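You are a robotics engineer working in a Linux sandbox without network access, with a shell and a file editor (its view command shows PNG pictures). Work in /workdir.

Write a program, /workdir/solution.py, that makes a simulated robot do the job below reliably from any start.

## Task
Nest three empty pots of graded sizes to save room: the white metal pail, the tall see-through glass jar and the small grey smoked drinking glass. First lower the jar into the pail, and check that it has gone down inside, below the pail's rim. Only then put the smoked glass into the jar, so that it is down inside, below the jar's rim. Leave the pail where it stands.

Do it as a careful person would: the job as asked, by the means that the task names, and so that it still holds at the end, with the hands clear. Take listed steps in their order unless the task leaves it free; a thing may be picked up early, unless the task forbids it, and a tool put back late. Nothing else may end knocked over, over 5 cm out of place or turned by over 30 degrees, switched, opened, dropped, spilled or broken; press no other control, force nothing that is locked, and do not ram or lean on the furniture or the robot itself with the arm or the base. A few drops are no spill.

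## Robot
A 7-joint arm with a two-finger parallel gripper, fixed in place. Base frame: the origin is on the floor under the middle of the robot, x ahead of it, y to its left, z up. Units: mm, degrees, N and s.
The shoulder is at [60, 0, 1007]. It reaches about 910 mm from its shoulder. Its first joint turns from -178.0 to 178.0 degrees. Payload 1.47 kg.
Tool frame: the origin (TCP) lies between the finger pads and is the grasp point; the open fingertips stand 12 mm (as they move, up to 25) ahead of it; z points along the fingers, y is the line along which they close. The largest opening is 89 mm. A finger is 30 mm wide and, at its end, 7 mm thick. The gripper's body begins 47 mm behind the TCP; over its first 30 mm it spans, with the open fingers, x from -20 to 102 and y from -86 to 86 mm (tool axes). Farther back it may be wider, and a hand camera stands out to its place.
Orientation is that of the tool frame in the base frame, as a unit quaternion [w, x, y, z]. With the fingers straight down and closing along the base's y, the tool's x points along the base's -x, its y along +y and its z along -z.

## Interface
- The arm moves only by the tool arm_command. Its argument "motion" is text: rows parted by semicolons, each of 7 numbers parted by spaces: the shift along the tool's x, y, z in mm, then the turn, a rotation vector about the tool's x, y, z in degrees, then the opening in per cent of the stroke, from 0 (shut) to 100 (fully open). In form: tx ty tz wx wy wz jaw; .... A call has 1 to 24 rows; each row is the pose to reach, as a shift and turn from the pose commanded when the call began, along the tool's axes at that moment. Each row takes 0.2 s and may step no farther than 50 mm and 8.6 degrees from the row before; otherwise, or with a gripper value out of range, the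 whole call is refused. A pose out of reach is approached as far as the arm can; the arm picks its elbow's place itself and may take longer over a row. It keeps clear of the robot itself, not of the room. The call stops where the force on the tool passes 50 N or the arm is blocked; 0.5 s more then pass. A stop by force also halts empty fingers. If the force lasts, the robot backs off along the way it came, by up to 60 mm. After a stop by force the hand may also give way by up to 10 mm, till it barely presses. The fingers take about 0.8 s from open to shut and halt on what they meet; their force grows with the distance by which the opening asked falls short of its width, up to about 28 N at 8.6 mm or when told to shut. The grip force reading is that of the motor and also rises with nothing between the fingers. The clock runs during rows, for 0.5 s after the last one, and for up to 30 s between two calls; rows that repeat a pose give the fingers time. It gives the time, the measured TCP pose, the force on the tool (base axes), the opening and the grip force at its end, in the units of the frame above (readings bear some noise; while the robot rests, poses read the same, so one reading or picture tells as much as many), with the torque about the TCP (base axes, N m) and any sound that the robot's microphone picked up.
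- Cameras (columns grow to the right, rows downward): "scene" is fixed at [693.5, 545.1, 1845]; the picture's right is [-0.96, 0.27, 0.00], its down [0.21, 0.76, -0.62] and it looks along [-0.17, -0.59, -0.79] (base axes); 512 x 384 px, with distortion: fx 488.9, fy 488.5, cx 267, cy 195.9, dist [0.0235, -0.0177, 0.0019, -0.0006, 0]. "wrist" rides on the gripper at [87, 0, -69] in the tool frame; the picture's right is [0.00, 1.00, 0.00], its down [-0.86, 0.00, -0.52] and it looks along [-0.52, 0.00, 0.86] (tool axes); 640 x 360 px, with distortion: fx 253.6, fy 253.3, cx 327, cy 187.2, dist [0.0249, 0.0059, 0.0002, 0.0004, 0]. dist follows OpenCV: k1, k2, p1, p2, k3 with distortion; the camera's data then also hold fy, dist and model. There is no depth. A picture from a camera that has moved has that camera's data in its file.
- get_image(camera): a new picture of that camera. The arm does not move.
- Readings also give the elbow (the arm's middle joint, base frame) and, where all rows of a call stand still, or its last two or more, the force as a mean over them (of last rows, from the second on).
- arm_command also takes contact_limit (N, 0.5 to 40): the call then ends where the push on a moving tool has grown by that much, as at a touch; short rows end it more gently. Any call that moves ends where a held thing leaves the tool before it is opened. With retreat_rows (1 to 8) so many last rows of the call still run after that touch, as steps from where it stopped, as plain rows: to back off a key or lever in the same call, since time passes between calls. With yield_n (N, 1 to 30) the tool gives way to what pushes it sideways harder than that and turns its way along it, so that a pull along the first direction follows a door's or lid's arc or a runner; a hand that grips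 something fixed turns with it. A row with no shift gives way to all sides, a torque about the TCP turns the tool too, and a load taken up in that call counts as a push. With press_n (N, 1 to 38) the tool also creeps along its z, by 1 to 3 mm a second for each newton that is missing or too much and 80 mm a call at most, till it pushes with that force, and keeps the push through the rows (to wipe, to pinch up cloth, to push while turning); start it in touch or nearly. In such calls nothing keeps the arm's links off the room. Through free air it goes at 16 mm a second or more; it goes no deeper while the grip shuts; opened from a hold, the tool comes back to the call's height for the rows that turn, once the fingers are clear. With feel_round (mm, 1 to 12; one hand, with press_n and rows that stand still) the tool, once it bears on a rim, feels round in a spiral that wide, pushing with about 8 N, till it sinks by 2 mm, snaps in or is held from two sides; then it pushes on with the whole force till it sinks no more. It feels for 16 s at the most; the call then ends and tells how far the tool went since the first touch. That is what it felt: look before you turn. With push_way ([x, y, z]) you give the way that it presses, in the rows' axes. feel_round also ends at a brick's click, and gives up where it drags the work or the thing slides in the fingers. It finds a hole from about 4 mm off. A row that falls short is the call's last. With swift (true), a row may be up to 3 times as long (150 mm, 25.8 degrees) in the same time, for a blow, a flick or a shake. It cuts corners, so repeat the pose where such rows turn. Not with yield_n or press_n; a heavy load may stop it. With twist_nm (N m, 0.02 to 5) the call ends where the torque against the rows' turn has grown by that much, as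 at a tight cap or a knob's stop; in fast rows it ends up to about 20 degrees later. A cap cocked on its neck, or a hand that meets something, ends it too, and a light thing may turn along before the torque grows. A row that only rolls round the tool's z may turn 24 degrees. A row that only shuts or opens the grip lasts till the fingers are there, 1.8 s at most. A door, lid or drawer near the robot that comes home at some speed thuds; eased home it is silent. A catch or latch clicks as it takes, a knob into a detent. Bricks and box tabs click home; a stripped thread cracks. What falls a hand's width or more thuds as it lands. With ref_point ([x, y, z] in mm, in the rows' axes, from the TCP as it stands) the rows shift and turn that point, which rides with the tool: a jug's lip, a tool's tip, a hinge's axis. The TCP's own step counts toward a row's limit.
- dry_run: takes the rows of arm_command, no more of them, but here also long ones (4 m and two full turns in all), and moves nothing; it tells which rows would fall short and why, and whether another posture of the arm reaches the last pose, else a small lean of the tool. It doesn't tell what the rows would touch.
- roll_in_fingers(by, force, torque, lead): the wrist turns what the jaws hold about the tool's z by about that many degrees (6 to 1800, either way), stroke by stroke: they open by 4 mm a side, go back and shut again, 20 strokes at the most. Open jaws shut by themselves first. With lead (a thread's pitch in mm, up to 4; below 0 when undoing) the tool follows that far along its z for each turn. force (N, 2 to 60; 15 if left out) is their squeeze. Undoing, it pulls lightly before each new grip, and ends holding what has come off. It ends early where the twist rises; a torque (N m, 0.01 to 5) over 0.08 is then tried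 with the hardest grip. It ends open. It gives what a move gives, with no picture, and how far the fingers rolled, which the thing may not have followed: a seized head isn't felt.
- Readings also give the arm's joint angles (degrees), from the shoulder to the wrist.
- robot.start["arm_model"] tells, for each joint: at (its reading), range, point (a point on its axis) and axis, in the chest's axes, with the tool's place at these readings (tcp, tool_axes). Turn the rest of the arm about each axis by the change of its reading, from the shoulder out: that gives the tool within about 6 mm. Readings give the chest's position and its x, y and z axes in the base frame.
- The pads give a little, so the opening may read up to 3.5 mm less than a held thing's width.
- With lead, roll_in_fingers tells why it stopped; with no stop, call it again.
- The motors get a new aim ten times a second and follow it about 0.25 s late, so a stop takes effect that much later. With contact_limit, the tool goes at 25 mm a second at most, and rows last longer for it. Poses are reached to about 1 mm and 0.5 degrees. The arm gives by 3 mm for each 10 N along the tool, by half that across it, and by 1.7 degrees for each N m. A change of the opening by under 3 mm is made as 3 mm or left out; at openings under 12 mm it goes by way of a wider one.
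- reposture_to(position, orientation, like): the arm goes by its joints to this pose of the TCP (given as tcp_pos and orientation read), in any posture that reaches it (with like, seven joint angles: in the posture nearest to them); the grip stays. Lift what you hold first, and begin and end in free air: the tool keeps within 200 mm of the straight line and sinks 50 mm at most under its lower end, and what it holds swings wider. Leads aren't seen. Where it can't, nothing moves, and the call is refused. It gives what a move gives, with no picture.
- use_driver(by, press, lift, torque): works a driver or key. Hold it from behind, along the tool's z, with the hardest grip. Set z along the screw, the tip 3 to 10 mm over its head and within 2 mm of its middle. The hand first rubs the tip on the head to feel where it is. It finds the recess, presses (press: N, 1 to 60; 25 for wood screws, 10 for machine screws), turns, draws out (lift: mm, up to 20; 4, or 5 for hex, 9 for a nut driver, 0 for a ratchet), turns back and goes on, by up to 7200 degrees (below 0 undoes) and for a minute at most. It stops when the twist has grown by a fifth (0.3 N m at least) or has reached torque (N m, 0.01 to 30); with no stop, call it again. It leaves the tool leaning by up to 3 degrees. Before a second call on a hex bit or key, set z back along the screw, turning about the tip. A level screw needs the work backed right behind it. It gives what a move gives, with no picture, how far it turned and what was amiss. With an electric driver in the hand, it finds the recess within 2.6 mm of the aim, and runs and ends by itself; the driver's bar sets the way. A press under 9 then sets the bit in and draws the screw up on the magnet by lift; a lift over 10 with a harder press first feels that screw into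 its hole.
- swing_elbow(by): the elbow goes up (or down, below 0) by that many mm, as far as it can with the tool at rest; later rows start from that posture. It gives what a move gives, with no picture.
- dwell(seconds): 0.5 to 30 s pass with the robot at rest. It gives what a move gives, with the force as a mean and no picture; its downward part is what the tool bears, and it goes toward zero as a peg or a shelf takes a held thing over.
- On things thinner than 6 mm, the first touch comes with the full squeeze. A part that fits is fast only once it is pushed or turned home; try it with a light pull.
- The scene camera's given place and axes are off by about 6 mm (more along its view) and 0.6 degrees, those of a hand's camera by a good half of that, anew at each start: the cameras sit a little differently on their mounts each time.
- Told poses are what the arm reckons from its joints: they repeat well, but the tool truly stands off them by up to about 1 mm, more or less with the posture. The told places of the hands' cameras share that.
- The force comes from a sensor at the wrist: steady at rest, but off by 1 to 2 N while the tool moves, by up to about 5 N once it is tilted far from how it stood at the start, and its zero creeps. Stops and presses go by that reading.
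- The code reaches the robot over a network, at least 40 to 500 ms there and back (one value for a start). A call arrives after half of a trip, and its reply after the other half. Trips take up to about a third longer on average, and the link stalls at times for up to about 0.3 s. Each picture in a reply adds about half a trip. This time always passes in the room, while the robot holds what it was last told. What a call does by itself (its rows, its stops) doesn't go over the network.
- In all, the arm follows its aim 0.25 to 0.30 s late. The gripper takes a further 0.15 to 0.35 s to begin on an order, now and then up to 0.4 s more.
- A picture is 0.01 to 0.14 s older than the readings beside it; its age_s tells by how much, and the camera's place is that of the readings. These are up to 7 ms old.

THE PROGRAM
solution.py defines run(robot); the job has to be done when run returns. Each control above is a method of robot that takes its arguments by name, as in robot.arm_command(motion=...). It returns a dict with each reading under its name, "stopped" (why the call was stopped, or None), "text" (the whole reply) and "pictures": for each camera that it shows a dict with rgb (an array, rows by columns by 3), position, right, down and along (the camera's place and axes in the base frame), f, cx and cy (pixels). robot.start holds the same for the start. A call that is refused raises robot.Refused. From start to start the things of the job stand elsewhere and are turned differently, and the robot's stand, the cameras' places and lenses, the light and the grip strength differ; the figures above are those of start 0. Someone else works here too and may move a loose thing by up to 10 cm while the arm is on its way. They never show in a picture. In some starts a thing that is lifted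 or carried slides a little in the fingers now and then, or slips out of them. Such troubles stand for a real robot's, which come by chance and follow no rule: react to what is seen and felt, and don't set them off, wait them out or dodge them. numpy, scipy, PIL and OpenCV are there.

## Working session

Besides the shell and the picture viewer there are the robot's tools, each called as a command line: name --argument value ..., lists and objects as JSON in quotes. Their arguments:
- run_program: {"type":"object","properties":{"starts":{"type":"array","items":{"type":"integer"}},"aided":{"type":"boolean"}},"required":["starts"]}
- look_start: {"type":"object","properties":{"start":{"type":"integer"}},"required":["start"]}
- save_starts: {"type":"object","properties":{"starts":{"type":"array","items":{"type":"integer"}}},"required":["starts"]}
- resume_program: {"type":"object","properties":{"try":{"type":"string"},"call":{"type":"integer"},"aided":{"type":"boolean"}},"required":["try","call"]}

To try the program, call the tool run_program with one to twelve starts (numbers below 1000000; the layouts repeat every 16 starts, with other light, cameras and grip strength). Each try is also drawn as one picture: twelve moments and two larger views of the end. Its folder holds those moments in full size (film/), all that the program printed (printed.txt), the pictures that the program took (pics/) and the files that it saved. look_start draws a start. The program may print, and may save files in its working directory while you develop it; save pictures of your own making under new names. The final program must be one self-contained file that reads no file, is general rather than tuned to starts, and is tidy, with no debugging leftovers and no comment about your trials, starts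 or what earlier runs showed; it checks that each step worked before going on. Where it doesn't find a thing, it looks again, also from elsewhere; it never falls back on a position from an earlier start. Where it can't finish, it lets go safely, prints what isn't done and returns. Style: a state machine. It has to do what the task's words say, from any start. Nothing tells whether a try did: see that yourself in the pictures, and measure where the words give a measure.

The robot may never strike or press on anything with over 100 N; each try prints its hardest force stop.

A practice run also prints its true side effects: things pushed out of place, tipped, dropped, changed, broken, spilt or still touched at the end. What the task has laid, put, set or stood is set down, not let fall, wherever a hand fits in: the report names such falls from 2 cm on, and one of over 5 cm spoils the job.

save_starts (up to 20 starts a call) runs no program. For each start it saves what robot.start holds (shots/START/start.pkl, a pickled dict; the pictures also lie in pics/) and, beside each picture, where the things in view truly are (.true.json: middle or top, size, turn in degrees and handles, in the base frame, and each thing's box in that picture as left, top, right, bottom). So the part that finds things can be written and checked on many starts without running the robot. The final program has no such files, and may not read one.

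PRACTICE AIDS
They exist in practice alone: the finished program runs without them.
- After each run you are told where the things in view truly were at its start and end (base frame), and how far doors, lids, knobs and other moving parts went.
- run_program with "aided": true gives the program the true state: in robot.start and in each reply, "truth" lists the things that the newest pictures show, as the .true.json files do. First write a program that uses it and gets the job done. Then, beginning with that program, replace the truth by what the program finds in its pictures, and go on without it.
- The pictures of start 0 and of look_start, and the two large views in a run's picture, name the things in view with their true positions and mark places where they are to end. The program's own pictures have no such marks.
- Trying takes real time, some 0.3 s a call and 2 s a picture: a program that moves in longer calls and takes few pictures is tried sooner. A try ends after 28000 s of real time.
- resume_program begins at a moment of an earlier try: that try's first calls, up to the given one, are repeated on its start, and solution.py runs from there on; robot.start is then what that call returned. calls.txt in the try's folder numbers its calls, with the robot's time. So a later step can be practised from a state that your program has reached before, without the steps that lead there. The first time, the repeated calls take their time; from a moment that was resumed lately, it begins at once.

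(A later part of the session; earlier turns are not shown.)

run_program --starts '[0,1,2,4,5,6,7,8]' --aided true

```text
start 0: the program ran to its end; ended at 115 s after 69 calls; force stops 0; side effects: none; picture: runs/015_start0/film.png
truly, at the start (base frame, mm): tall glass jar middle [793.0, -108.0, 1013.0], turned -15.0 degrees; detergent pail middle [705.0, 154.0, 1028.0], turned -88.0 degrees; smoked glass middle [712.0, -242.0, 961.0], turned -61.0 degrees
truly, at the end (base frame, mm): tall glass jar middle [714.0, 141.0, 1015.0], turned 13.0 degrees; detergent pail middle [705.0, 154.0, 1028.0], turned -88.0 degrees; smoked glass middle [726.0, 155.0, 967.0], turned -39.0 degrees; sealed softener can middle [985.0, 127.0, 1066.0], turned -93.0 degrees; cream hinged tin lid middle [799.0, 410.0, 988.0], turned to -0.0 degrees (shut 0.0, open 105.0); cream hinged tin middle [800.0, 410.0, 955.0], turned -90.0 degrees
truly, parts that move: cream hinged tin lid turns from 0 (shut) to 105 (open) degrees: -0 at the start, -0 to -0 on the way, -0 at the end; green soap dispenser pump slides from 0 (shut) to 13 (open) mm: -0 at the start, -0 to -0 on the way, -0 at the end; pink soap dispenser pump slides from 0 (shut) to 13 (open) mm: -0 at the start, -0 to -0 on the way, -0 at the end
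] gap 88.8 {'p': [705.0, 154.0], 'j': [793.0, -108.0], 's': [712.0, -242.0]}
approach jar -> PINCH | call 19 t 27.3 cpu 0.2 p [769.9, -67.0, 1141.6] gap 41.9 (-8, 25, -1, 1)
pinch jar -> LIFT | call 23 t 34.5 cpu 0.0 p [801.0, -61.8, 1078.8] gap 12.0 {'p': [705.0, 154.0], 'j': [793.0, -108.0], 's': [712.0, -242.0]}
   held shift [-1.  0.  1.] tilt 2 expected 2 gap 12.0
lift jar -> CARRY | call 25 t 36.9 cpu 0.0 p [796.6, -60.2, 1130.1] gap 12.0 
   held shift [ 1.  0. -1.] tilt 6 expected 6 gap 12.0
carry jar -> INSERT | call 28 t 44.4 cpu 0.0 p [666.9, 190.2, 1308.6] gap 12.0 
   held shift [-1. -0. -0.] tilt 9 expected 9 gap 12.0
   call 33 stop: stopped in row 10: the force on the tool changed by as much as was ask  p [701.3, 179.7, 1083.7] F [-0.3, -0.1, -2.2] gap 12.0
   held shift [ 0. -0. -0.] tilt 2 expected 2 gap 12.0
insert jar -> RELEASE | call 34 t 60.7 cpu 0.3 p [701.3, 179.7, 1083.7] gap 12.0 {'p': [705.0, 154.0], 'j': [793.0, -108.0], 's': [712.0, -242.0]}
release jar -> INSPECT | call 37 t 67.2 cpu 0.0 p [659.6, 143.3, 1190.4] gap 22.4 
inspect smoked glass -> SEARCH | call 41 t 70.8 cpu 0.0 p [665.8, 137.1, 1235.2] gap 88.8 {'p': [705.0, 154.0], 'j': [715.0, 138.0], 's': [712.0, -242.0]}
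search smoked glass -> APPROACH | call 43 t 74.8 cpu 0.0 p [668.0, -234.1, 1251.0] gap 88.8 {'p': [705.0, 154.0], 'j': [715.0, 138.0], 's': [712.0, -242.0]}
approach smoked glass -> PINCH | call 48 t 81.0 cpu 0.2 p [700.1, -208.3, 1039.0] gap 43.5 (-5, 15, -1, 1)
pinch smoked glass -> LIFT | call 52 t 87.3 cpu 0.0 p [711.3, -211.3, 996.5] gap 9.6 {'p': [705.0, 154.0], 'j': [715.0, 138.0], 's': [712.0, -242.0]}
   held shift [2. 0. 2.] tilt 2 expected 0 gap 9.6
lift smoked glass -> CARRY | call 54 t 89.3 cpu 0.0 p [711.0, -211.4, 1046.1] gap 9.6 
   held shift [-1.  0. -1.] tilt 2 expected 2 gap 9.6
carry smoked glass -> INSERT | call 57 t 96.8 cpu 0.0 p [689.6, 158.3, 1219.3] gap 9.6 
   held shift [-1. -1. -0.] tilt 7 expected 7 gap 9.6
   held shift [0. 1. 1.] tilt 2 expected 0 gap 9.6
insert smoked glass -> RELEASE | call 62 t 105.2 cpu 0.6 p [704.1, 155.9, 1096.6] gap 9.6 {'p': [705.0, 154.0], 'j': [715.0, 138.0], 's': [712.0, -242.0]}
release smoked glass -> INSPECT | call 65 t 111.1 cpu 0.0 p [679.3, 151.1, 1190.5] gap 20.0 
The jar is down inside the pail and the smoked glass is down inside the jar.
inspect smoked glass -> END | call 69 t 115.0 cpu 0.0 p [665.2, 136.6, 1234.2] gap 88.8 {'p': [705.0, 154.0], 'j': [714.0, 141.0], 's': [726.0, 155.0]}

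start 1: the program ran to its end; ended at 101 s after 69 calls; force stops 0; side effects: none; picture: runs/015_start1/film.png
truly, at the start (base frame, mm): tall glass jar middle [814.0, -115.0, 1013.0], turned 142.0 degrees; detergent pail middle [527.0, 130.0, 1028.0], turned -87.0 degrees; smoked glass middle [552.0, -107.0, 961.0], turned -26.0 degrees
truly, at the end (base frame, mm): tall glass jar middle [545.0, 119.0, 1015.0], turned 173.0 degrees; detergent pail middle [527.0, 130.0, 1028.0], turned -87.0 degrees; smoked glass middle [546.0, 114.0, 967.0], turned 4.0 degrees
truly, parts that move: green soap dispenser pump slides from 0 (shut) to 13 (open) mm: -0 at the start, -0 to -0 on the way, -0 at the end; pink soap dispenser pump slides from 0 (shut) to 13 (open) mm: -0 at the start, -0 to -0 on the way, -0 at the end; cream hinged tin lid turns from 0 (shut) to 105 (open) degrees: -0 at the start, -0 to -0 on the way, -0 at the end
1244.5] gap 88.8 {'p': [527.0, 130.0], 'j': [814.0, -115.0], 's': [552.0, -107.0]}
approach jar -> PINCH | call 19 t 24.1 cpu 0.2 p [787.8, -73.5, 1140.7] gap 42.0 (-9, 28, -1, 1)
pinch jar -> LIFT | call 23 t 30.8 cpu 0.0 p [822.7, -69.1, 1077.4] gap 13.7 {'p': [527.0, 130.0], 'j': [814.0, -115.0], 's': [552.0, -107.0]}
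   held shift [ 4. -1.  1.] tilt 3 expected 3 gap 13.7
lift jar -> CARRY | call 25 t 32.9 cpu 0.0 p [815.2, -67.1, 1130.2] gap 13.7 
   held shift [1. 0. 0.] tilt 4 expected 3 gap 13.2
carry jar -> INSERT | call 28 t 39.2 cpu 0.0 p [506.8, 172.7, 1300.2] gap 12.5 
   held shift [ 1.  0. -1.] tilt 3 expected 0 gap 12.5
   call 33 stop: stopped in row 10: the force on the tool changed by as much as was ask  p [525.5, 160.0, 1084.3] F [0.0, 0.3, -3.9] gap 12.5
   held shift [-0. -0.  1.] tilt 4 expected 3 gap 12.5
insert jar -> RELEASE | call 34 t 53.4 cpu 0.3 p [525.5, 160.0, 1084.3] gap 12.5 {'p': [527.0, 130.0], 'j': [814.0, -115.0], 's': [552.0, -107.0]}
release jar -> INSPECT | call 37 t 59.5 cpu 0.0 p [480.9, 118.4, 1190.5] gap 22.8 
inspect smoked glass -> SEARCH | call 41 t 62.4 cpu 0.0 p [486.8, 112.3, 1234.5] gap 88.8 {'p': [527.0, 130.0], 'j': [545.0, 121.0], 's': [552.0, -107.0]}
search smoked glass -> APPROACH | call 43 t 65.2 cpu 0.0 p [507.0, -106.3, 1252.4] gap 88.8 {'p': [527.0, 130.0], 'j': [545.0, 121.0], 's': [552.0, -107.0]}
approach smoked glass -> PINCH | call 48 t 71.2 cpu 0.2 p [531.9, -136.2, 1039.3] gap 43.9 (-12, 15, 1, 1)
pinch smoked glass -> LIFT | call 52 t 76.8 cpu 0.0 p [542.2, -135.6, 996.9] gap 9.6 {'p': [527.0, 130.0], 'j': [545.0, 121.0], 's': [552.0, -107.0]}
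   held shift [-1. -0.  2.] tilt 3 expected 0 gap 9.6
lift smoked glass -> CARRY | call 54 t 78.7 cpu 0.0 p [542.1, -135.5, 1046.9] gap 9.6 
   held shift [0. 0. 1.] tilt 3 expected 0 gap 9.6
carry smoked glass -> INSERT | call 57 t 84.3 cpu 0.0 p [541.2, 91.2, 1218.8] gap 9.1 
   held shift [ 0. -0. -1.] tilt 3 expected 0 gap 9.1
   held shift [-0. -0. -0.] tilt 1 expected 2 gap 9.1
insert smoked glass -> RELEASE | call 62 t 92.3 cpu 0.6 p [540.5, 100.6, 1103.1] gap 9.1 {'p': [527.0, 130.0], 'j': [545.0, 121.0], 's': [552.0, -107.0]}
release smoked glass -> INSPECT | call 65 t 97.6 cpu 0.0 p [517.4, 98.0, 1189.5] gap 19.7 
The jar is down inside the pail and the smoked glass is down inside the jar.
inspect smoked glass -> END | call 69 t 101.0 cpu 0.0 p [487.9, 111.3, 1233.9] gap 88.8 {'p': [527.0, 130.0], 'j': [545.0, 119.0], 's': [546.0, 114.0]}

start 2: the program ran to its end; ended at 103 s after 77 calls; force stops 0; side effects: none; picture: runs/015_start2/film.png
truly, at the start (base frame, mm): tall glass jar middle [624.0, -284.0, 1013.0], turned -21.0 degrees; detergent pail middle [624.0, 155.0, 1028.0], turned -74.0 degrees; smoked glass middle [811.0, -299.0, 961.0], turned 83.0 degrees
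truly, at the end (base frame, mm): tall glass jar middle [633.0, 142.0, 1015.0], turned 25.0 degrees; detergent pail middle [624.0, 155.0, 1028.0], turned -74.0 degrees; smoked glass middle [640.0, 159.0, 967.0], turned 94.0 degrees
truly, parts that move: green soap dispenser pump slides from 0 (shut) to 13 (open) mm: -0 at the start, -0 to -0 on the way, -0 at the end; cream hinged tin lid turns from 0 (shut) to 105 (open) degrees: -0 at the start, -0 to -0 on the way, -0 at the end; sink tap spout turns from -60 (shut) to 60 (open) degrees: 0 at the start, 0 to 0 on the way, 0 at the end; pink soap dispenser pump slides from 0 (shut) to 13 (open) mm: -0 at the start, -0 to -0 on the way, -0 at the end
: [624.0, 155.0], 'j': [699.0, -222.0], 's': [811.0, -299.0]}
approach jar -> PINCH | call 27 t 28.7 cpu 0.2 p [687.6, -178.6, 1142.9] gap 41.6 (-19, 22, -1, 1)
pinch jar -> LIFT | call 31 t 34.9 cpu 0.0 p [714.8, -178.1, 1078.8] gap 11.2 {'p': [624.0, 155.0], 'j': [699.0, -222.0], 's': [811.0, -299.0]}
   held shift [ 4.  2. -0.] tilt 3 expected 1 gap 10.8
lift jar -> CARRY | call 33 t 36.7 cpu 0.0 p [715.0, -179.2, 1128.6] gap 10.8 
   held shift [-0. -1.  1.] tilt 11 expected 8 gap 10.8
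carry jar -> INSERT | call 36 t 43.0 cpu 0.0 p [600.3, 195.4, 1303.7] gap 10.8 
   held shift [ 1.  0. -1.] tilt 5 expected 2 gap 10.8
   call 41 stop: stopped in row 9: the force on the tool changed by as much as was aske  p [615.1, 179.0, 1085.9] F [0.1, 0.1, -2.7] gap 10.8
   held shift [-1. -0.  1.] tilt 3 expected 2 gap 10.8
insert jar -> RELEASE | call 42 t 56.5 cpu 0.3 p [615.1, 179.0, 1085.9] gap 10.8 {'p': [624.0, 155.0], 'j': [699.0, -222.0], 's': [811.0, -299.0]}
release jar -> INSPECT | call 45 t 61.8 cpu 0.0 p [581.2, 145.3, 1189.0] gap 20.4 
inspect smoked glass -> SEARCH | call 49 t 64.6 cpu 0.0 p [584.6, 135.6, 1235.4] gap 88.8 {'p': [624.0, 155.0], 'j': [633.0, 139.0], 's': [811.0, -299.0]}
search smoked glass -> APPROACH | call 51 t 67.9 cpu 0.0 p [744.4, -286.5, 1243.6] gap 88.8 {'p': [624.0, 155.0], 'j': [633.0, 139.0], 's': [811.0, -299.0]}
approach smoked glass -> PINCH | call 56 t 72.5 cpu 0.1 p [794.2, -258.2, 1038.2] gap 44.0 (-22, 30, -1, 1)
pinch smoked glass -> LIFT | call 60 t 77.8 cpu 0.0 p [815.9, -269.3, 995.3] gap 12.4 {'p': [624.0, 155.0], 'j': [633.0, 139.0], 's': [811.0, -299.0]}
   held shift [0. 0. 2.] tilt 7 expected 3 gap 11.6
lift smoked glass -> CARRY | call 62 t 79.6 cpu 0.0 p [812.1, -268.0, 1045.4] gap 11.6 
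   held shift [ 1.  0. -1.] tilt 7 expected 0 gap 11.2
carry smoked glass -> INSERT | call 65 t 86.6 cpu 0.0 p [612.9, 160.8, 1217.3] gap 10.4 
   held shift [ 1. -1.  0.] tilt 10 expected 0 gap 10.4
   held shift [ 1. -0. -0.] tilt 10 expected 0 gap 10.4
insert smoked glass -> RELEASE | call 70 t 94.0 cpu 0.5 p [618.5, 154.7, 1100.5] gap 10.4 {'p': [624.0, 155.0], 'j': [633.0, 139.0], 's': [811.0, -299.0]}
release smoked glass -> INSPECT | call 73 t 99.1 cpu 0.0 p [570.5, 135.0, 1189.5] gap 20.4 
The jar is down inside the pail and the smoked glass is down inside the jar.
inspect smoked glass -> END | call 77 t 102.5 cpu 0.0 p [585.3, 136.5, 1235.4] gap 88.8 {'p': [624.0, 155.0], 'j': [633.0, 142.0], 's': [640.0, 159.0]}

start 4: the program ran to its end; ended at 99 s after 69 calls; force stops 0; side effects: none; picture: runs/015_start4/film.png
truly, at the start (base frame, mm): tall glass jar middle [557.0, 13.0, 1013.0], turned -156.0 degrees; detergent pail middle [456.0, 342.0, 1028.0], turned -77.0 degrees; smoked glass middle [726.0, -42.0, 961.0], turned 44.0 degrees
truly, at the end (base frame, mm): tall glass jar middle [468.0, 335.0, 1015.0], turned -99.0 degrees; detergent pail middle [456.0, 342.0, 1028.0], turned -77.0 degrees; smoked glass middle [459.0, 338.0, 967.0], turned 101.0 degrees
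truly, parts that move: green soap dispenser pump slides from 0 (shut) to 13 (open) mm: -0 at the start, -0 to -0 on the way, -0 at the end; pink soap dispenser pump slides from 0 (shut) to 13 (open) mm: -0 at the start, -0 to -0 on the way, -0 at the end
512.6, 1.9, 1252.5] gap 88.8 {'p': [456.0, 342.0], 'j': [557.0, 13.0], 's': [726.0, -42.0]}
approach jar -> PINCH | call 19 t 24.6 cpu 0.3 p [531.1, 49.8, 1142.8] gap 41.6 (1, 22, -1, 1)
pinch jar -> LIFT | call 23 t 30.4 cpu 0.0 p [557.1, 60.4, 1079.3] gap 13.6 {'p': [456.0, 342.0], 'j': [557.0, 13.0], 's': [726.0, -42.0]}
   held shift [2. 1. 1.] tilt 1 expected 0 gap 13.6
lift jar -> CARRY | call 25 t 32.2 cpu 0.0 p [557.0, 59.8, 1129.2] gap 13.6 
   held shift [-0. -0. -0.] tilt 0 expected 0 gap 13.6
carry jar -> INSERT | call 28 t 38.4 cpu 0.0 p [425.3, 377.3, 1301.7] gap 12.4 
   held shift [ 1.  1. -1.] tilt 2 expected 0 gap 12.4
   call 33 stop: stopped in row 9: the force on the tool changed by as much as was aske  p [440.0, 361.7, 1088.6] F [-0.3, -0.3, -1.9] gap 10.8
   held shift [ 3.  1. -1.] tilt 4 expected 2 gap 10.8
insert jar -> RELEASE | call 34 t 53.1 cpu 0.3 p [440.0, 361.7, 1088.6] gap 10.8 {'p': [456.0, 342.0], 'j': [557.0, 13.0], 's': [726.0, -42.0]}
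release jar -> INSPECT | call 37 t 58.5 cpu 0.0 p [421.9, 318.4, 1189.9] gap 20.4 
inspect smoked glass -> SEARCH | call 41 t 61.9 cpu 0.0 p [428.4, 308.5, 1234.5] gap 88.8 {'p': [456.0, 342.0], 'j': [472.0, 332.0], 's': [726.0, -42.0]}
search smoked glass -> APPROACH | call 43 t 65.3 cpu 0.0 p [681.2, -49.0, 1251.5] gap 88.8 {'p': [456.0, 342.0], 'j': [472.0, 332.0], 's': [726.0, -42.0]}
approach smoked glass -> PINCH | call 48 t 70.0 cpu 0.2 p [713.5, -8.8, 1040.4] gap 44.4 (-4, 15, -1, 1)
pinch smoked glass -> LIFT | call 52 t 75.2 cpu 0.0 p [724.5, -12.4, 996.6] gap 10.0 {'p': [456.0, 342.0], 'j': [472.0, 332.0], 's': [726.0, -42.0]}
   held shift [-0.  0.  2.] tilt 2 expected 0 gap 10.0
lift smoked glass -> CARRY | call 54 t 77.0 cpu 0.0 p [723.9, -12.7, 1046.6] gap 10.0 
   held shift [-0. -1.  1.] tilt 5 expected 4 gap 10.0
carry smoked glass -> INSERT | call 57 t 84.0 cpu 0.0 p [446.4, 347.3, 1216.4] gap 9.6 
   held shift [ 2.  0. -1.] tilt 4 expected 0 gap 9.6
   held shift [-0. -1. -0.] tilt 4 expected 0 gap 9.6
insert smoked glass -> RELEASE | call 62 t 91.5 cpu 0.5 p [452.9, 341.6, 1094.6] gap 9.6 {'p': [456.0, 342.0], 'j': [472.0, 332.0], 's': [726.0, -42.0]}
release smoked glass -> INSPECT | call 65 t 96.3 cpu 0.0 p [433.3, 325.4, 1188.9] gap 20.0 
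The jar is down inside the pail and the smoked glass is down inside the jar.
inspect smoked glass -> END | call 69 t 99.3 cpu 0.0 p [427.8, 309.4, 1234.9] gap 88.8 {'p': [456.0, 342.0], 'j': [468.0, 335.0], 's': [459.0, 338.0]}

start 5: the program ran to its end; ended at 31 s after 22 calls; force stops 0; side effects: none; picture: runs/015_start5/film.png
truly, at the start (base frame, mm): tall glass jar middle [829.0, -138.0, 1013.0], turned 63.0 degrees; detergent pail middle [633.0, 106.0, 1028.0], turned 176.0 degrees; smoked glass middle [616.0, -97.0, 961.0], turned -18.0 degrees
truly, at the end (base frame, mm): tall glass jar middle [901.0, -198.0, 1013.0], turned 66.0 degrees; detergent pail middle [633.0, 106.0, 1028.0], turned 176.0 degrees; smoked glass middle [616.0, -97.0, 961.0], turned -18.0 degrees; pink hand towel middle [1101.0, -189.0, 1142.0], its own corners [[1099.0, -188.0, 1424.0], [1112.0, -113.0, 1113.0], [1100.0, -196.0, 928.0], [1147.0, -158.0, 1059.0]], 9% lying open; green soap dispenser pump middle [1066.0, -338.0, 1092.0], slid to -0.0 (shut 0.0, open 13.0); sealed softener can middle [1035.0, 127.0, 1066.0], turned -93.0 degrees; pink soap dispenser pump middle [1066.0, -415.0, 1096.0], slid to -0.0 (shut 0.0, open 13.0); green soap dispenser middle [1078.0, -338.0, 997.0], turned -90.0 degrees
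truly, parts that move: green soap dispenser pump slides from 0 (shut) to 13 (open) mm: -0 at the start, -0 to -0 on the way, -0 at the end; pink soap dispenser pump slides from 0 (shut) to 13 (open) mm: -0 at the start, -0 to -0 on the way, -0 at the end
survey jar -> INSPECT | call 8 t 12.6 cpu 0.1 p [390.3, -229.5, 1341.7] gap 88.9 {'p': [633.0, 106.0], 'j': [829.0, -138.0], 's': [616.0, -97.0]}
inspect jar -> SEARCH | call 12 t 18.3 cpu 0.0 p [591.5, 91.4, 1235.5] gap 88.9 {'p': [633.0, 106.0], 'j': [829.0, -138.0], 's': [616.0, -97.0]}
search jar -> APPROACH | call 14 t 21.1 cpu 0.0 p [767.5, -140.1, 1245.3] gap 88.9 {'p': [633.0, 106.0], 'j': [829.0, -138.0], 's': [616.0, -97.0]}
approach jar -> WITHDRAW | call 19 t 26.8 cpu 0.1 p [800.3, -94.9, 1140.7] gap 41.6 (-10, 31, -1, 1)
withdraw jar -> SEARCH | call 20 t 28.9 cpu 0.0 p [770.0, -96.7, 1189.8] gap 41.6 
search jar -> APPROACH | call 22 t 30.9 cpu 0.0 p [767.7, -140.1, 1245.8] gap 88.9 {'p': [633.0, 106.0], 'j': [901.0, -198.0], 's': [616.0, -97.0]}
approach jar -> GIVE_UP | call 22 t 30.9 cpu 0.0 p [767.7, -140.1, 1245.8] gap 88.9 
Not done: the jar is not down inside the pail.
Not done: the smoked glass is not down inside the jar.
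give_up jar -> END | call 22 t 30.9 cpu 0.0 p [767.7, -140.1, 1245.8] gap 88.9

start 6: the program ran to its end; ended at 106 s after 69 calls; force stops 0; side effects: none; picture: runs/015_start6/film.png
truly, at the start (base frame, mm): tall glass jar middle [814.0, -154.0, 1013.0], turned -154.0 degrees; detergent pail middle [551.0, 168.0, 1028.0], turned 82.0 degrees; smoked glass middle [679.0, -236.0, 961.0], turned -31.0 degrees
truly, at the end (base frame, mm): tall glass jar middle [569.0, 161.0, 1015.0], turned -116.0 degrees; detergent pail middle [551.0, 168.0, 1028.0], turned 82.0 degrees; smoked glass middle [579.0, 177.0, 967.0], turned 31.0 degrees; yellow duster middle [583.0, 439.0, 926.0], its own corners [[464.0, 519.0, 926.0], [499.0, 325.0, 926.0], [695.0, 360.0, 926.0], [660.0, 554.0, 926.0]], 100% lying open; cream hinged tin lid middle [799.0, 360.0, 988.0], turned to -0.0 degrees (shut 0.0, open 105.0)
truly, parts that move: cream hinged tin lid turns from 0 (shut) to 105 (open) degrees: -0 at the start, -0 to -0 on the way, -0 at the end; green soap dispenser pump slides from 0 (shut) to 13 (open) mm: -0 at the start, -0 to -0 on the way, -0 at the end; pink soap dispenser pump slides from 0 (shut) to 13 (open) mm: -0 at the start, -0 to -0 on the way, -0 at the end
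ap 88.9 {'p': [551.0, 168.0], 'j': [814.0, -154.0], 's': [679.0, -236.0]}
approach jar -> PINCH | call 19 t 25.9 cpu 0.2 p [787.0, -111.2, 1140.1] gap 41.7 (-12, 31, -1, 1)
pinch jar -> LIFT | call 23 t 32.9 cpu 0.0 p [826.2, -108.1, 1076.7] gap 12.9 {'p': [551.0, 168.0], 'j': [814.0, -154.0], 's': [679.0, -236.0]}
   held shift [4. 1. 2.] tilt 2 expected 2 gap 12.9
lift jar -> CARRY | call 25 t 35.0 cpu 0.0 p [820.7, -107.0, 1127.9] gap 12.9 
   held shift [ 0. -1. -2.] tilt 1 expected 0 gap 12.9
carry jar -> INSERT | call 28 t 41.7 cpu 0.0 p [530.0, 209.9, 1300.3] gap 12.9 
   held shift [-1. -0. -0.] tilt 1 expected 0 gap 12.9
   call 33 stop: stopped in row 10: the force on the tool changed by as much as was ask  p [550.8, 199.1, 1083.8] F [0.2, -0.7, -2.7] gap 12.9
   held shift [-0.  0.  1.] tilt 3 expected 4 gap 12.9
insert jar -> RELEASE | call 34 t 56.1 cpu 0.3 p [550.8, 199.1, 1083.8] gap 12.9 {'p': [551.0, 168.0], 'j': [814.0, -154.0], 's': [679.0, -236.0]}
release jar -> INSPECT | call 37 t 62.4 cpu 0.0 p [501.5, 149.2, 1189.7] gap 22.2 
inspect smoked glass -> SEARCH | call 41 t 65.8 cpu 0.0 p [512.6, 147.9, 1235.1] gap 88.9 {'p': [551.0, 168.0], 'j': [570.0, 158.0], 's': [679.0, -236.0]}
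search smoked glass -> APPROACH | call 43 t 69.2 cpu 0.0 p [635.3, -229.2, 1250.6] gap 88.9 {'p': [551.0, 168.0], 'j': [570.0, 158.0], 's': [679.0, -236.0]}
approach smoked glass -> PINCH | call 48 t 74.5 cpu 0.2 p [676.7, -200.1, 1040.0] gap 44.1 (-21, 15, -1, 1)
pinch smoked glass -> LIFT | call 52 t 80.2 cpu 0.0 p [686.1, -206.4, 997.2] gap 9.8 {'p': [551.0, 168.0], 'j': [570.0, 158.0], 's': [679.0, -236.0]}
   held shift [1. 0. 2.] tilt 2 expected 0 gap 9.8
lift smoked glass -> CARRY | call 54 t 82.1 cpu 0.0 p [686.3, -206.5, 1047.0] gap 9.8 
   held shift [ 0. -0.  0.] tilt 4 expected 3 gap 9.8
carry smoked glass -> INSERT | call 57 t 89.3 cpu 0.0 p [548.2, 180.5, 1217.6] gap 9.8 
   held shift [ 0.  0. -1.] tilt 2 expected 0 gap 9.8
   held shift [-1.  0.  0.] tilt 2 expected 0 gap 9.8
insert smoked glass -> RELEASE | call 62 t 97.2 cpu 0.5 p [556.1, 174.8, 1096.7] gap 9.8 {'p': [551.0, 168.0], 'j': [570.0, 158.0], 's': [679.0, -236.0]}
release smoked glass -> INSPECT | call 65 t 102.4 cpu 0.0 p [531.6, 166.3, 1188.9] gap 19.9 
The jar is down inside the pail and the smoked glass is down inside the jar.
inspect smoked glass -> END | call 69 t 105.7 cpu 0.0 p [513.2, 147.1, 1236.0] gap 88.5 {'p': [551.0, 168.0], 'j': [569.0, 161.0], 's': [579.0, 177.0]}

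start 7: the program ran to its end; ended at 113 s after 77 calls; force stops 0; side effects: none; picture: runs/015_start7/film.png
truly, at the start (base frame, mm): tall glass jar middle [555.0, -418.0, 1013.0], turned -136.0 degrees; detergent pail middle [575.0, -112.0, 1028.0], turned 98.0 degrees; smoked glass middle [456.0, -597.0, 961.0], turned 180.0 degrees
truly, at the end (base frame, mm): tall glass jar middle [580.0, -127.0, 1015.0], turned -85.0 degrees; detergent pail middle [575.0, -112.0, 1028.0], turned 98.0 degrees; smoked glass middle [584.0, -127.0, 967.0], turned -139.0 degrees
truly, parts that move: green soap dispenser pump slides from 0 (shut) to 13 (open) mm: -0 at the start, -0 to -0 on the way, -0 at the end; cream hinged tin lid turns from 0 (shut) to 105 (open) degrees: -0 at the start, -0 to -0 on the way, -0 at the end; pink soap dispenser pump slides from 0 (shut) to 13 (open) mm: -0 at the start, -0 to -0 on the way, -0 at the end; sink tap spout turns from -60 (shut) to 60 (open) degrees: 0 at the start, 0 to 0 on the way, 0 at the end; sink tap lever turns from 0 (shut) to 28 (open) degrees: -0 at the start, -0 to -0 on the way, -0 at the end
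12.0], 'j': [472.0, -378.0], 's': [456.0, -597.0]}
approach jar -> PINCH | call 27 t 30.4 cpu 0.3 p [478.4, -334.3, 1143.1] gap 42.4 (-43, 22, -1, 1)
pinch jar -> LIFT | call 31 t 37.0 cpu 0.0 p [504.4, -343.8, 1080.2] gap 14.4 {'p': [575.0, -112.0], 'j': [472.0, -378.0], 's': [456.0, -597.0]}
   held shift [2. 0. 1.] tilt 0 expected 0 gap 14.4
lift jar -> CARRY | call 33 t 38.8 cpu 0.0 p [504.7, -344.1, 1130.2] gap 14.4 
   held shift [  7.   5. -12.] tilt 7 expected 1 gap 13.2
carry jar -> INSERT | call 36 t 45.9 cpu 0.0 p [567.3, -63.9, 1312.0] gap 12.0 
   held shift [ 3.  4. -4.] tilt 3 expected 2 gap 12.0
   call 41 stop: stopped in row 9: the force on the tool changed by as much as was aske  p [578.7, -86.0, 1098.3] F [0.0, 0.2, -2.9] gap 12.0
   held shift [-0. -1. -0.] tilt 3 expected 4 gap 12.0
insert jar -> RELEASE | call 42 t 60.3 cpu 0.3 p [578.7, -86.0, 1098.3] gap 12.0 {'p': [575.0, -112.0], 'j': [472.0, -378.0], 's': [456.0, -597.0]}
release jar -> INSPECT | call 45 t 66.3 cpu 0.0 p [557.6, -94.2, 1190.1] gap 21.6 
inspect smoked glass -> SEARCH | call 49 t 69.7 cpu 0.0 p [531.2, -110.4, 1234.9] gap 88.3 {'p': [575.0, -112.0], 'j': [580.0, -130.0], 's': [456.0, -597.0]}
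search smoked glass -> APPROACH | call 51 t 73.6 cpu 0.0 p [423.8, -564.4, 1252.0] gap 88.3 {'p': [575.0, -112.0], 'j': [580.0, -130.0], 's': [456.0, -597.0]}
approach smoked glass -> PINCH | call 56 t 79.0 cpu 0.2 p [464.0, -561.0, 1039.7] gap 43.6 (-41, 18, -1, 1)
pinch smoked glass -> LIFT | call 60 t 84.9 cpu 0.0 p [473.3, -571.4, 996.9] gap 10.0 {'p': [575.0, -112.0], 'j': [580.0, -130.0], 's': [456.0, -597.0]}
   held shift [ 3. -1.  1.] tilt 6 expected 0 gap 9.6
lift smoked glass -> CARRY | call 62 t 86.8 cpu 0.0 p [473.4, -571.0, 1047.3] gap 9.6 
   held shift [0. 0. 1.] tilt 6 expected 0 gap 9.6
carry smoked glass -> INSERT | call 65 t 94.5 cpu 0.0 p [571.8, -99.1, 1219.6] gap 8.8 
   held shift [ 3. -0. -2.] tilt 11 expected 0 gap 8.8
   held shift [ 0. -0.  1.] tilt 11 expected 0 gap 8.8
insert smoked glass -> RELEASE | call 70 t 102.8 cpu 0.5 p [573.5, -108.7, 1098.7] gap 8.8 {'p': [575.0, -112.0], 'j': [580.0, -130.0], 's': [456.0, -597.0]}
release smoked glass -> INSPECT | call 73 t 108.5 cpu 0.0 p [543.2, -101.9, 1190.5] gap 18.4 
The jar is down inside the pail and the smoked glass is down inside the jar.
inspect smoked glass -> END | call 77 t 112.2 cpu 0.0 p [532.4, -110.3, 1234.6] gap 88.8 {'p': [575.0, -112.0], 'j': [580.0, -127.0], 's': [584.0, -127.0]}

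start 8: the program ran to its end; ended at 104 s after 69 calls; force stops 0; side effects: none; picture: runs/015_start8/film.png
truly, at the start (base frame, mm): tall glass jar middle [591.0, 371.0, 1013.0], turned -155.0 degrees; detergent pail middle [317.0, 541.0, 1028.0], turned 106.0 degrees; smoked glass middle [763.0, 340.0, 961.0], turned 50.0 degrees
truly, at the end (base frame, mm): tall glass jar middle [331.0, 534.0, 1015.0], turned -124.0 degrees; detergent pail middle [317.0, 541.0, 1028.0], turned 106.0 degrees; smoked glass middle [323.0, 549.0, 967.0], turned 73.0 degrees; cream hinged tin lid middle [346.0, 855.0, 988.0], turned to -0.0 degrees (shut 0.0, open 105.0); yellow duster middle [137.0, 757.0, 926.0], its own corners [[-4.0, 731.0, 926.0], [159.0, 618.0, 926.0], [272.0, 781.0, 926.0], [110.0, 894.0, 926.0]], 100% lying open
truly, parts that move: cream hinged tin lid turns from 0 (shut) to 105 (open) degrees: -0 at the start, -0 to -0 on the way, -0 at the end; green soap dispenser pump slides from 0 (shut) to 13 (open) mm: -0 at the start, -0 to -0 on the way, -0 at the end; pink soap dispenser pump slides from 0 (shut) to 13 (open) mm: -0 at the start, -0 to -0 on the way, -0 at the end
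.9] gap 88.8 {'p': [317.0, 541.0], 'j': [591.0, 371.0], 's': [763.0, 340.0]}
approach jar -> PINCH | call 19 t 25.9 cpu 0.2 p [549.3, 387.5, 1142.5] gap 42.4 (35, 22, -1, 1)
pinch jar -> LIFT | call 23 t 32.3 cpu 0.0 p [564.9, 410.4, 1079.1] gap 12.8 {'p': [317.0, 541.0], 'j': [591.0, 371.0], 's': [763.0, 340.0]}
   held shift [ 1. -0.  1.] tilt 1 expected 0 gap 12.8
lift jar -> CARRY | call 25 t 33.9 cpu 0.0 p [564.9, 410.3, 1128.6] gap 12.8 
   held shift [-0.  0. -1.] tilt 8 expected 8 gap 12.8
carry jar -> INSERT | call 28 t 41.0 cpu 0.0 p [271.1, 551.9, 1306.5] gap 12.8 
   held shift [-0.  1.  1.] tilt 4 expected 4 gap 12.8
   call 33 stop: stopped in row 9: the force on the tool changed by as much as was aske  p [294.4, 553.7, 1084.1] F [0.0, -0.3, -3.8] gap 12.4
   held shift [-1. -1.  0.] tilt 2 expected 2 gap 12.4
insert jar -> RELEASE | call 34 t 55.5 cpu 0.3 p [294.4, 553.7, 1084.1] gap 12.4 {'p': [317.0, 541.0], 'j': [591.0, 371.0], 's': [763.0, 340.0]}
release jar -> INSPECT | call 37 t 61.1 cpu 0.0 p [296.0, 504.7, 1189.7] gap 22.0 
inspect smoked glass -> SEARCH | call 41 t 64.4 cpu 0.0 p [305.0, 498.6, 1234.2] gap 88.8 {'p': [317.0, 541.0], 'j': [334.0, 533.0], 's': [763.0, 340.0]}
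search smoked glass -> APPROACH | call 43 t 67.9 cpu 0.0 p [714.6, 303.4, 1247.1] gap 88.8 {'p': [317.0, 541.0], 'j': [334.0, 533.0], 's': [763.0, 340.0]}
approach smoked glass -> PINCH | call 48 t 74.0 cpu 0.1 p [723.7, 348.6, 1037.9] gap 44.0 (41, 24, -1, 1)
pinch smoked glass -> LIFT | call 52 t 79.2 cpu 0.0 p [739.8, 359.0, 995.9] gap 10.8 {'p': [317.0, 541.0], 'j': [334.0, 533.0], 's': [763.0, 340.0]}
   held shift [-2.  1.  2.] tilt 3 expected 1 gap 10.8
lift smoked glass -> CARRY | call 54 t 81.1 cpu 0.0 p [738.8, 357.6, 1046.6] gap 10.8 
   held shift [-0. -1.  1.] tilt 3 expected 0 gap 10.8
carry smoked glass -> INSERT | call 57 t 88.2 cpu 0.0 p [304.2, 535.7, 1216.6] gap 10.0 
   held shift [ 4. -1. -2.] tilt 7 expected 0 gap 10.0
   held shift [-1. -0.  1.] tilt 7 expected 1 gap 10.0
insert smoked glass -> RELEASE | call 62 t 95.7 cpu 0.5 p [312.7, 532.7, 1096.4] gap 10.0 {'p': [317.0, 541.0], 'j': [334.0, 533.0], 's': [763.0, 340.0]}
release smoked glass -> INSPECT | call 65 t 100.5 cpu 0.0 p [299.1, 492.4, 1190.3] gap 20.0 
The jar is down inside the pail and the smoked glass is down inside the jar.
inspect smoked glass -> END | call 69 t 103.8 cpu 0.0 p [305.0, 499.2, 1234.9] gap 88.8 {'p': [317.0, 541.0], 'j': [331.0, 534.0], 's': [323.0, 549.0]}
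```

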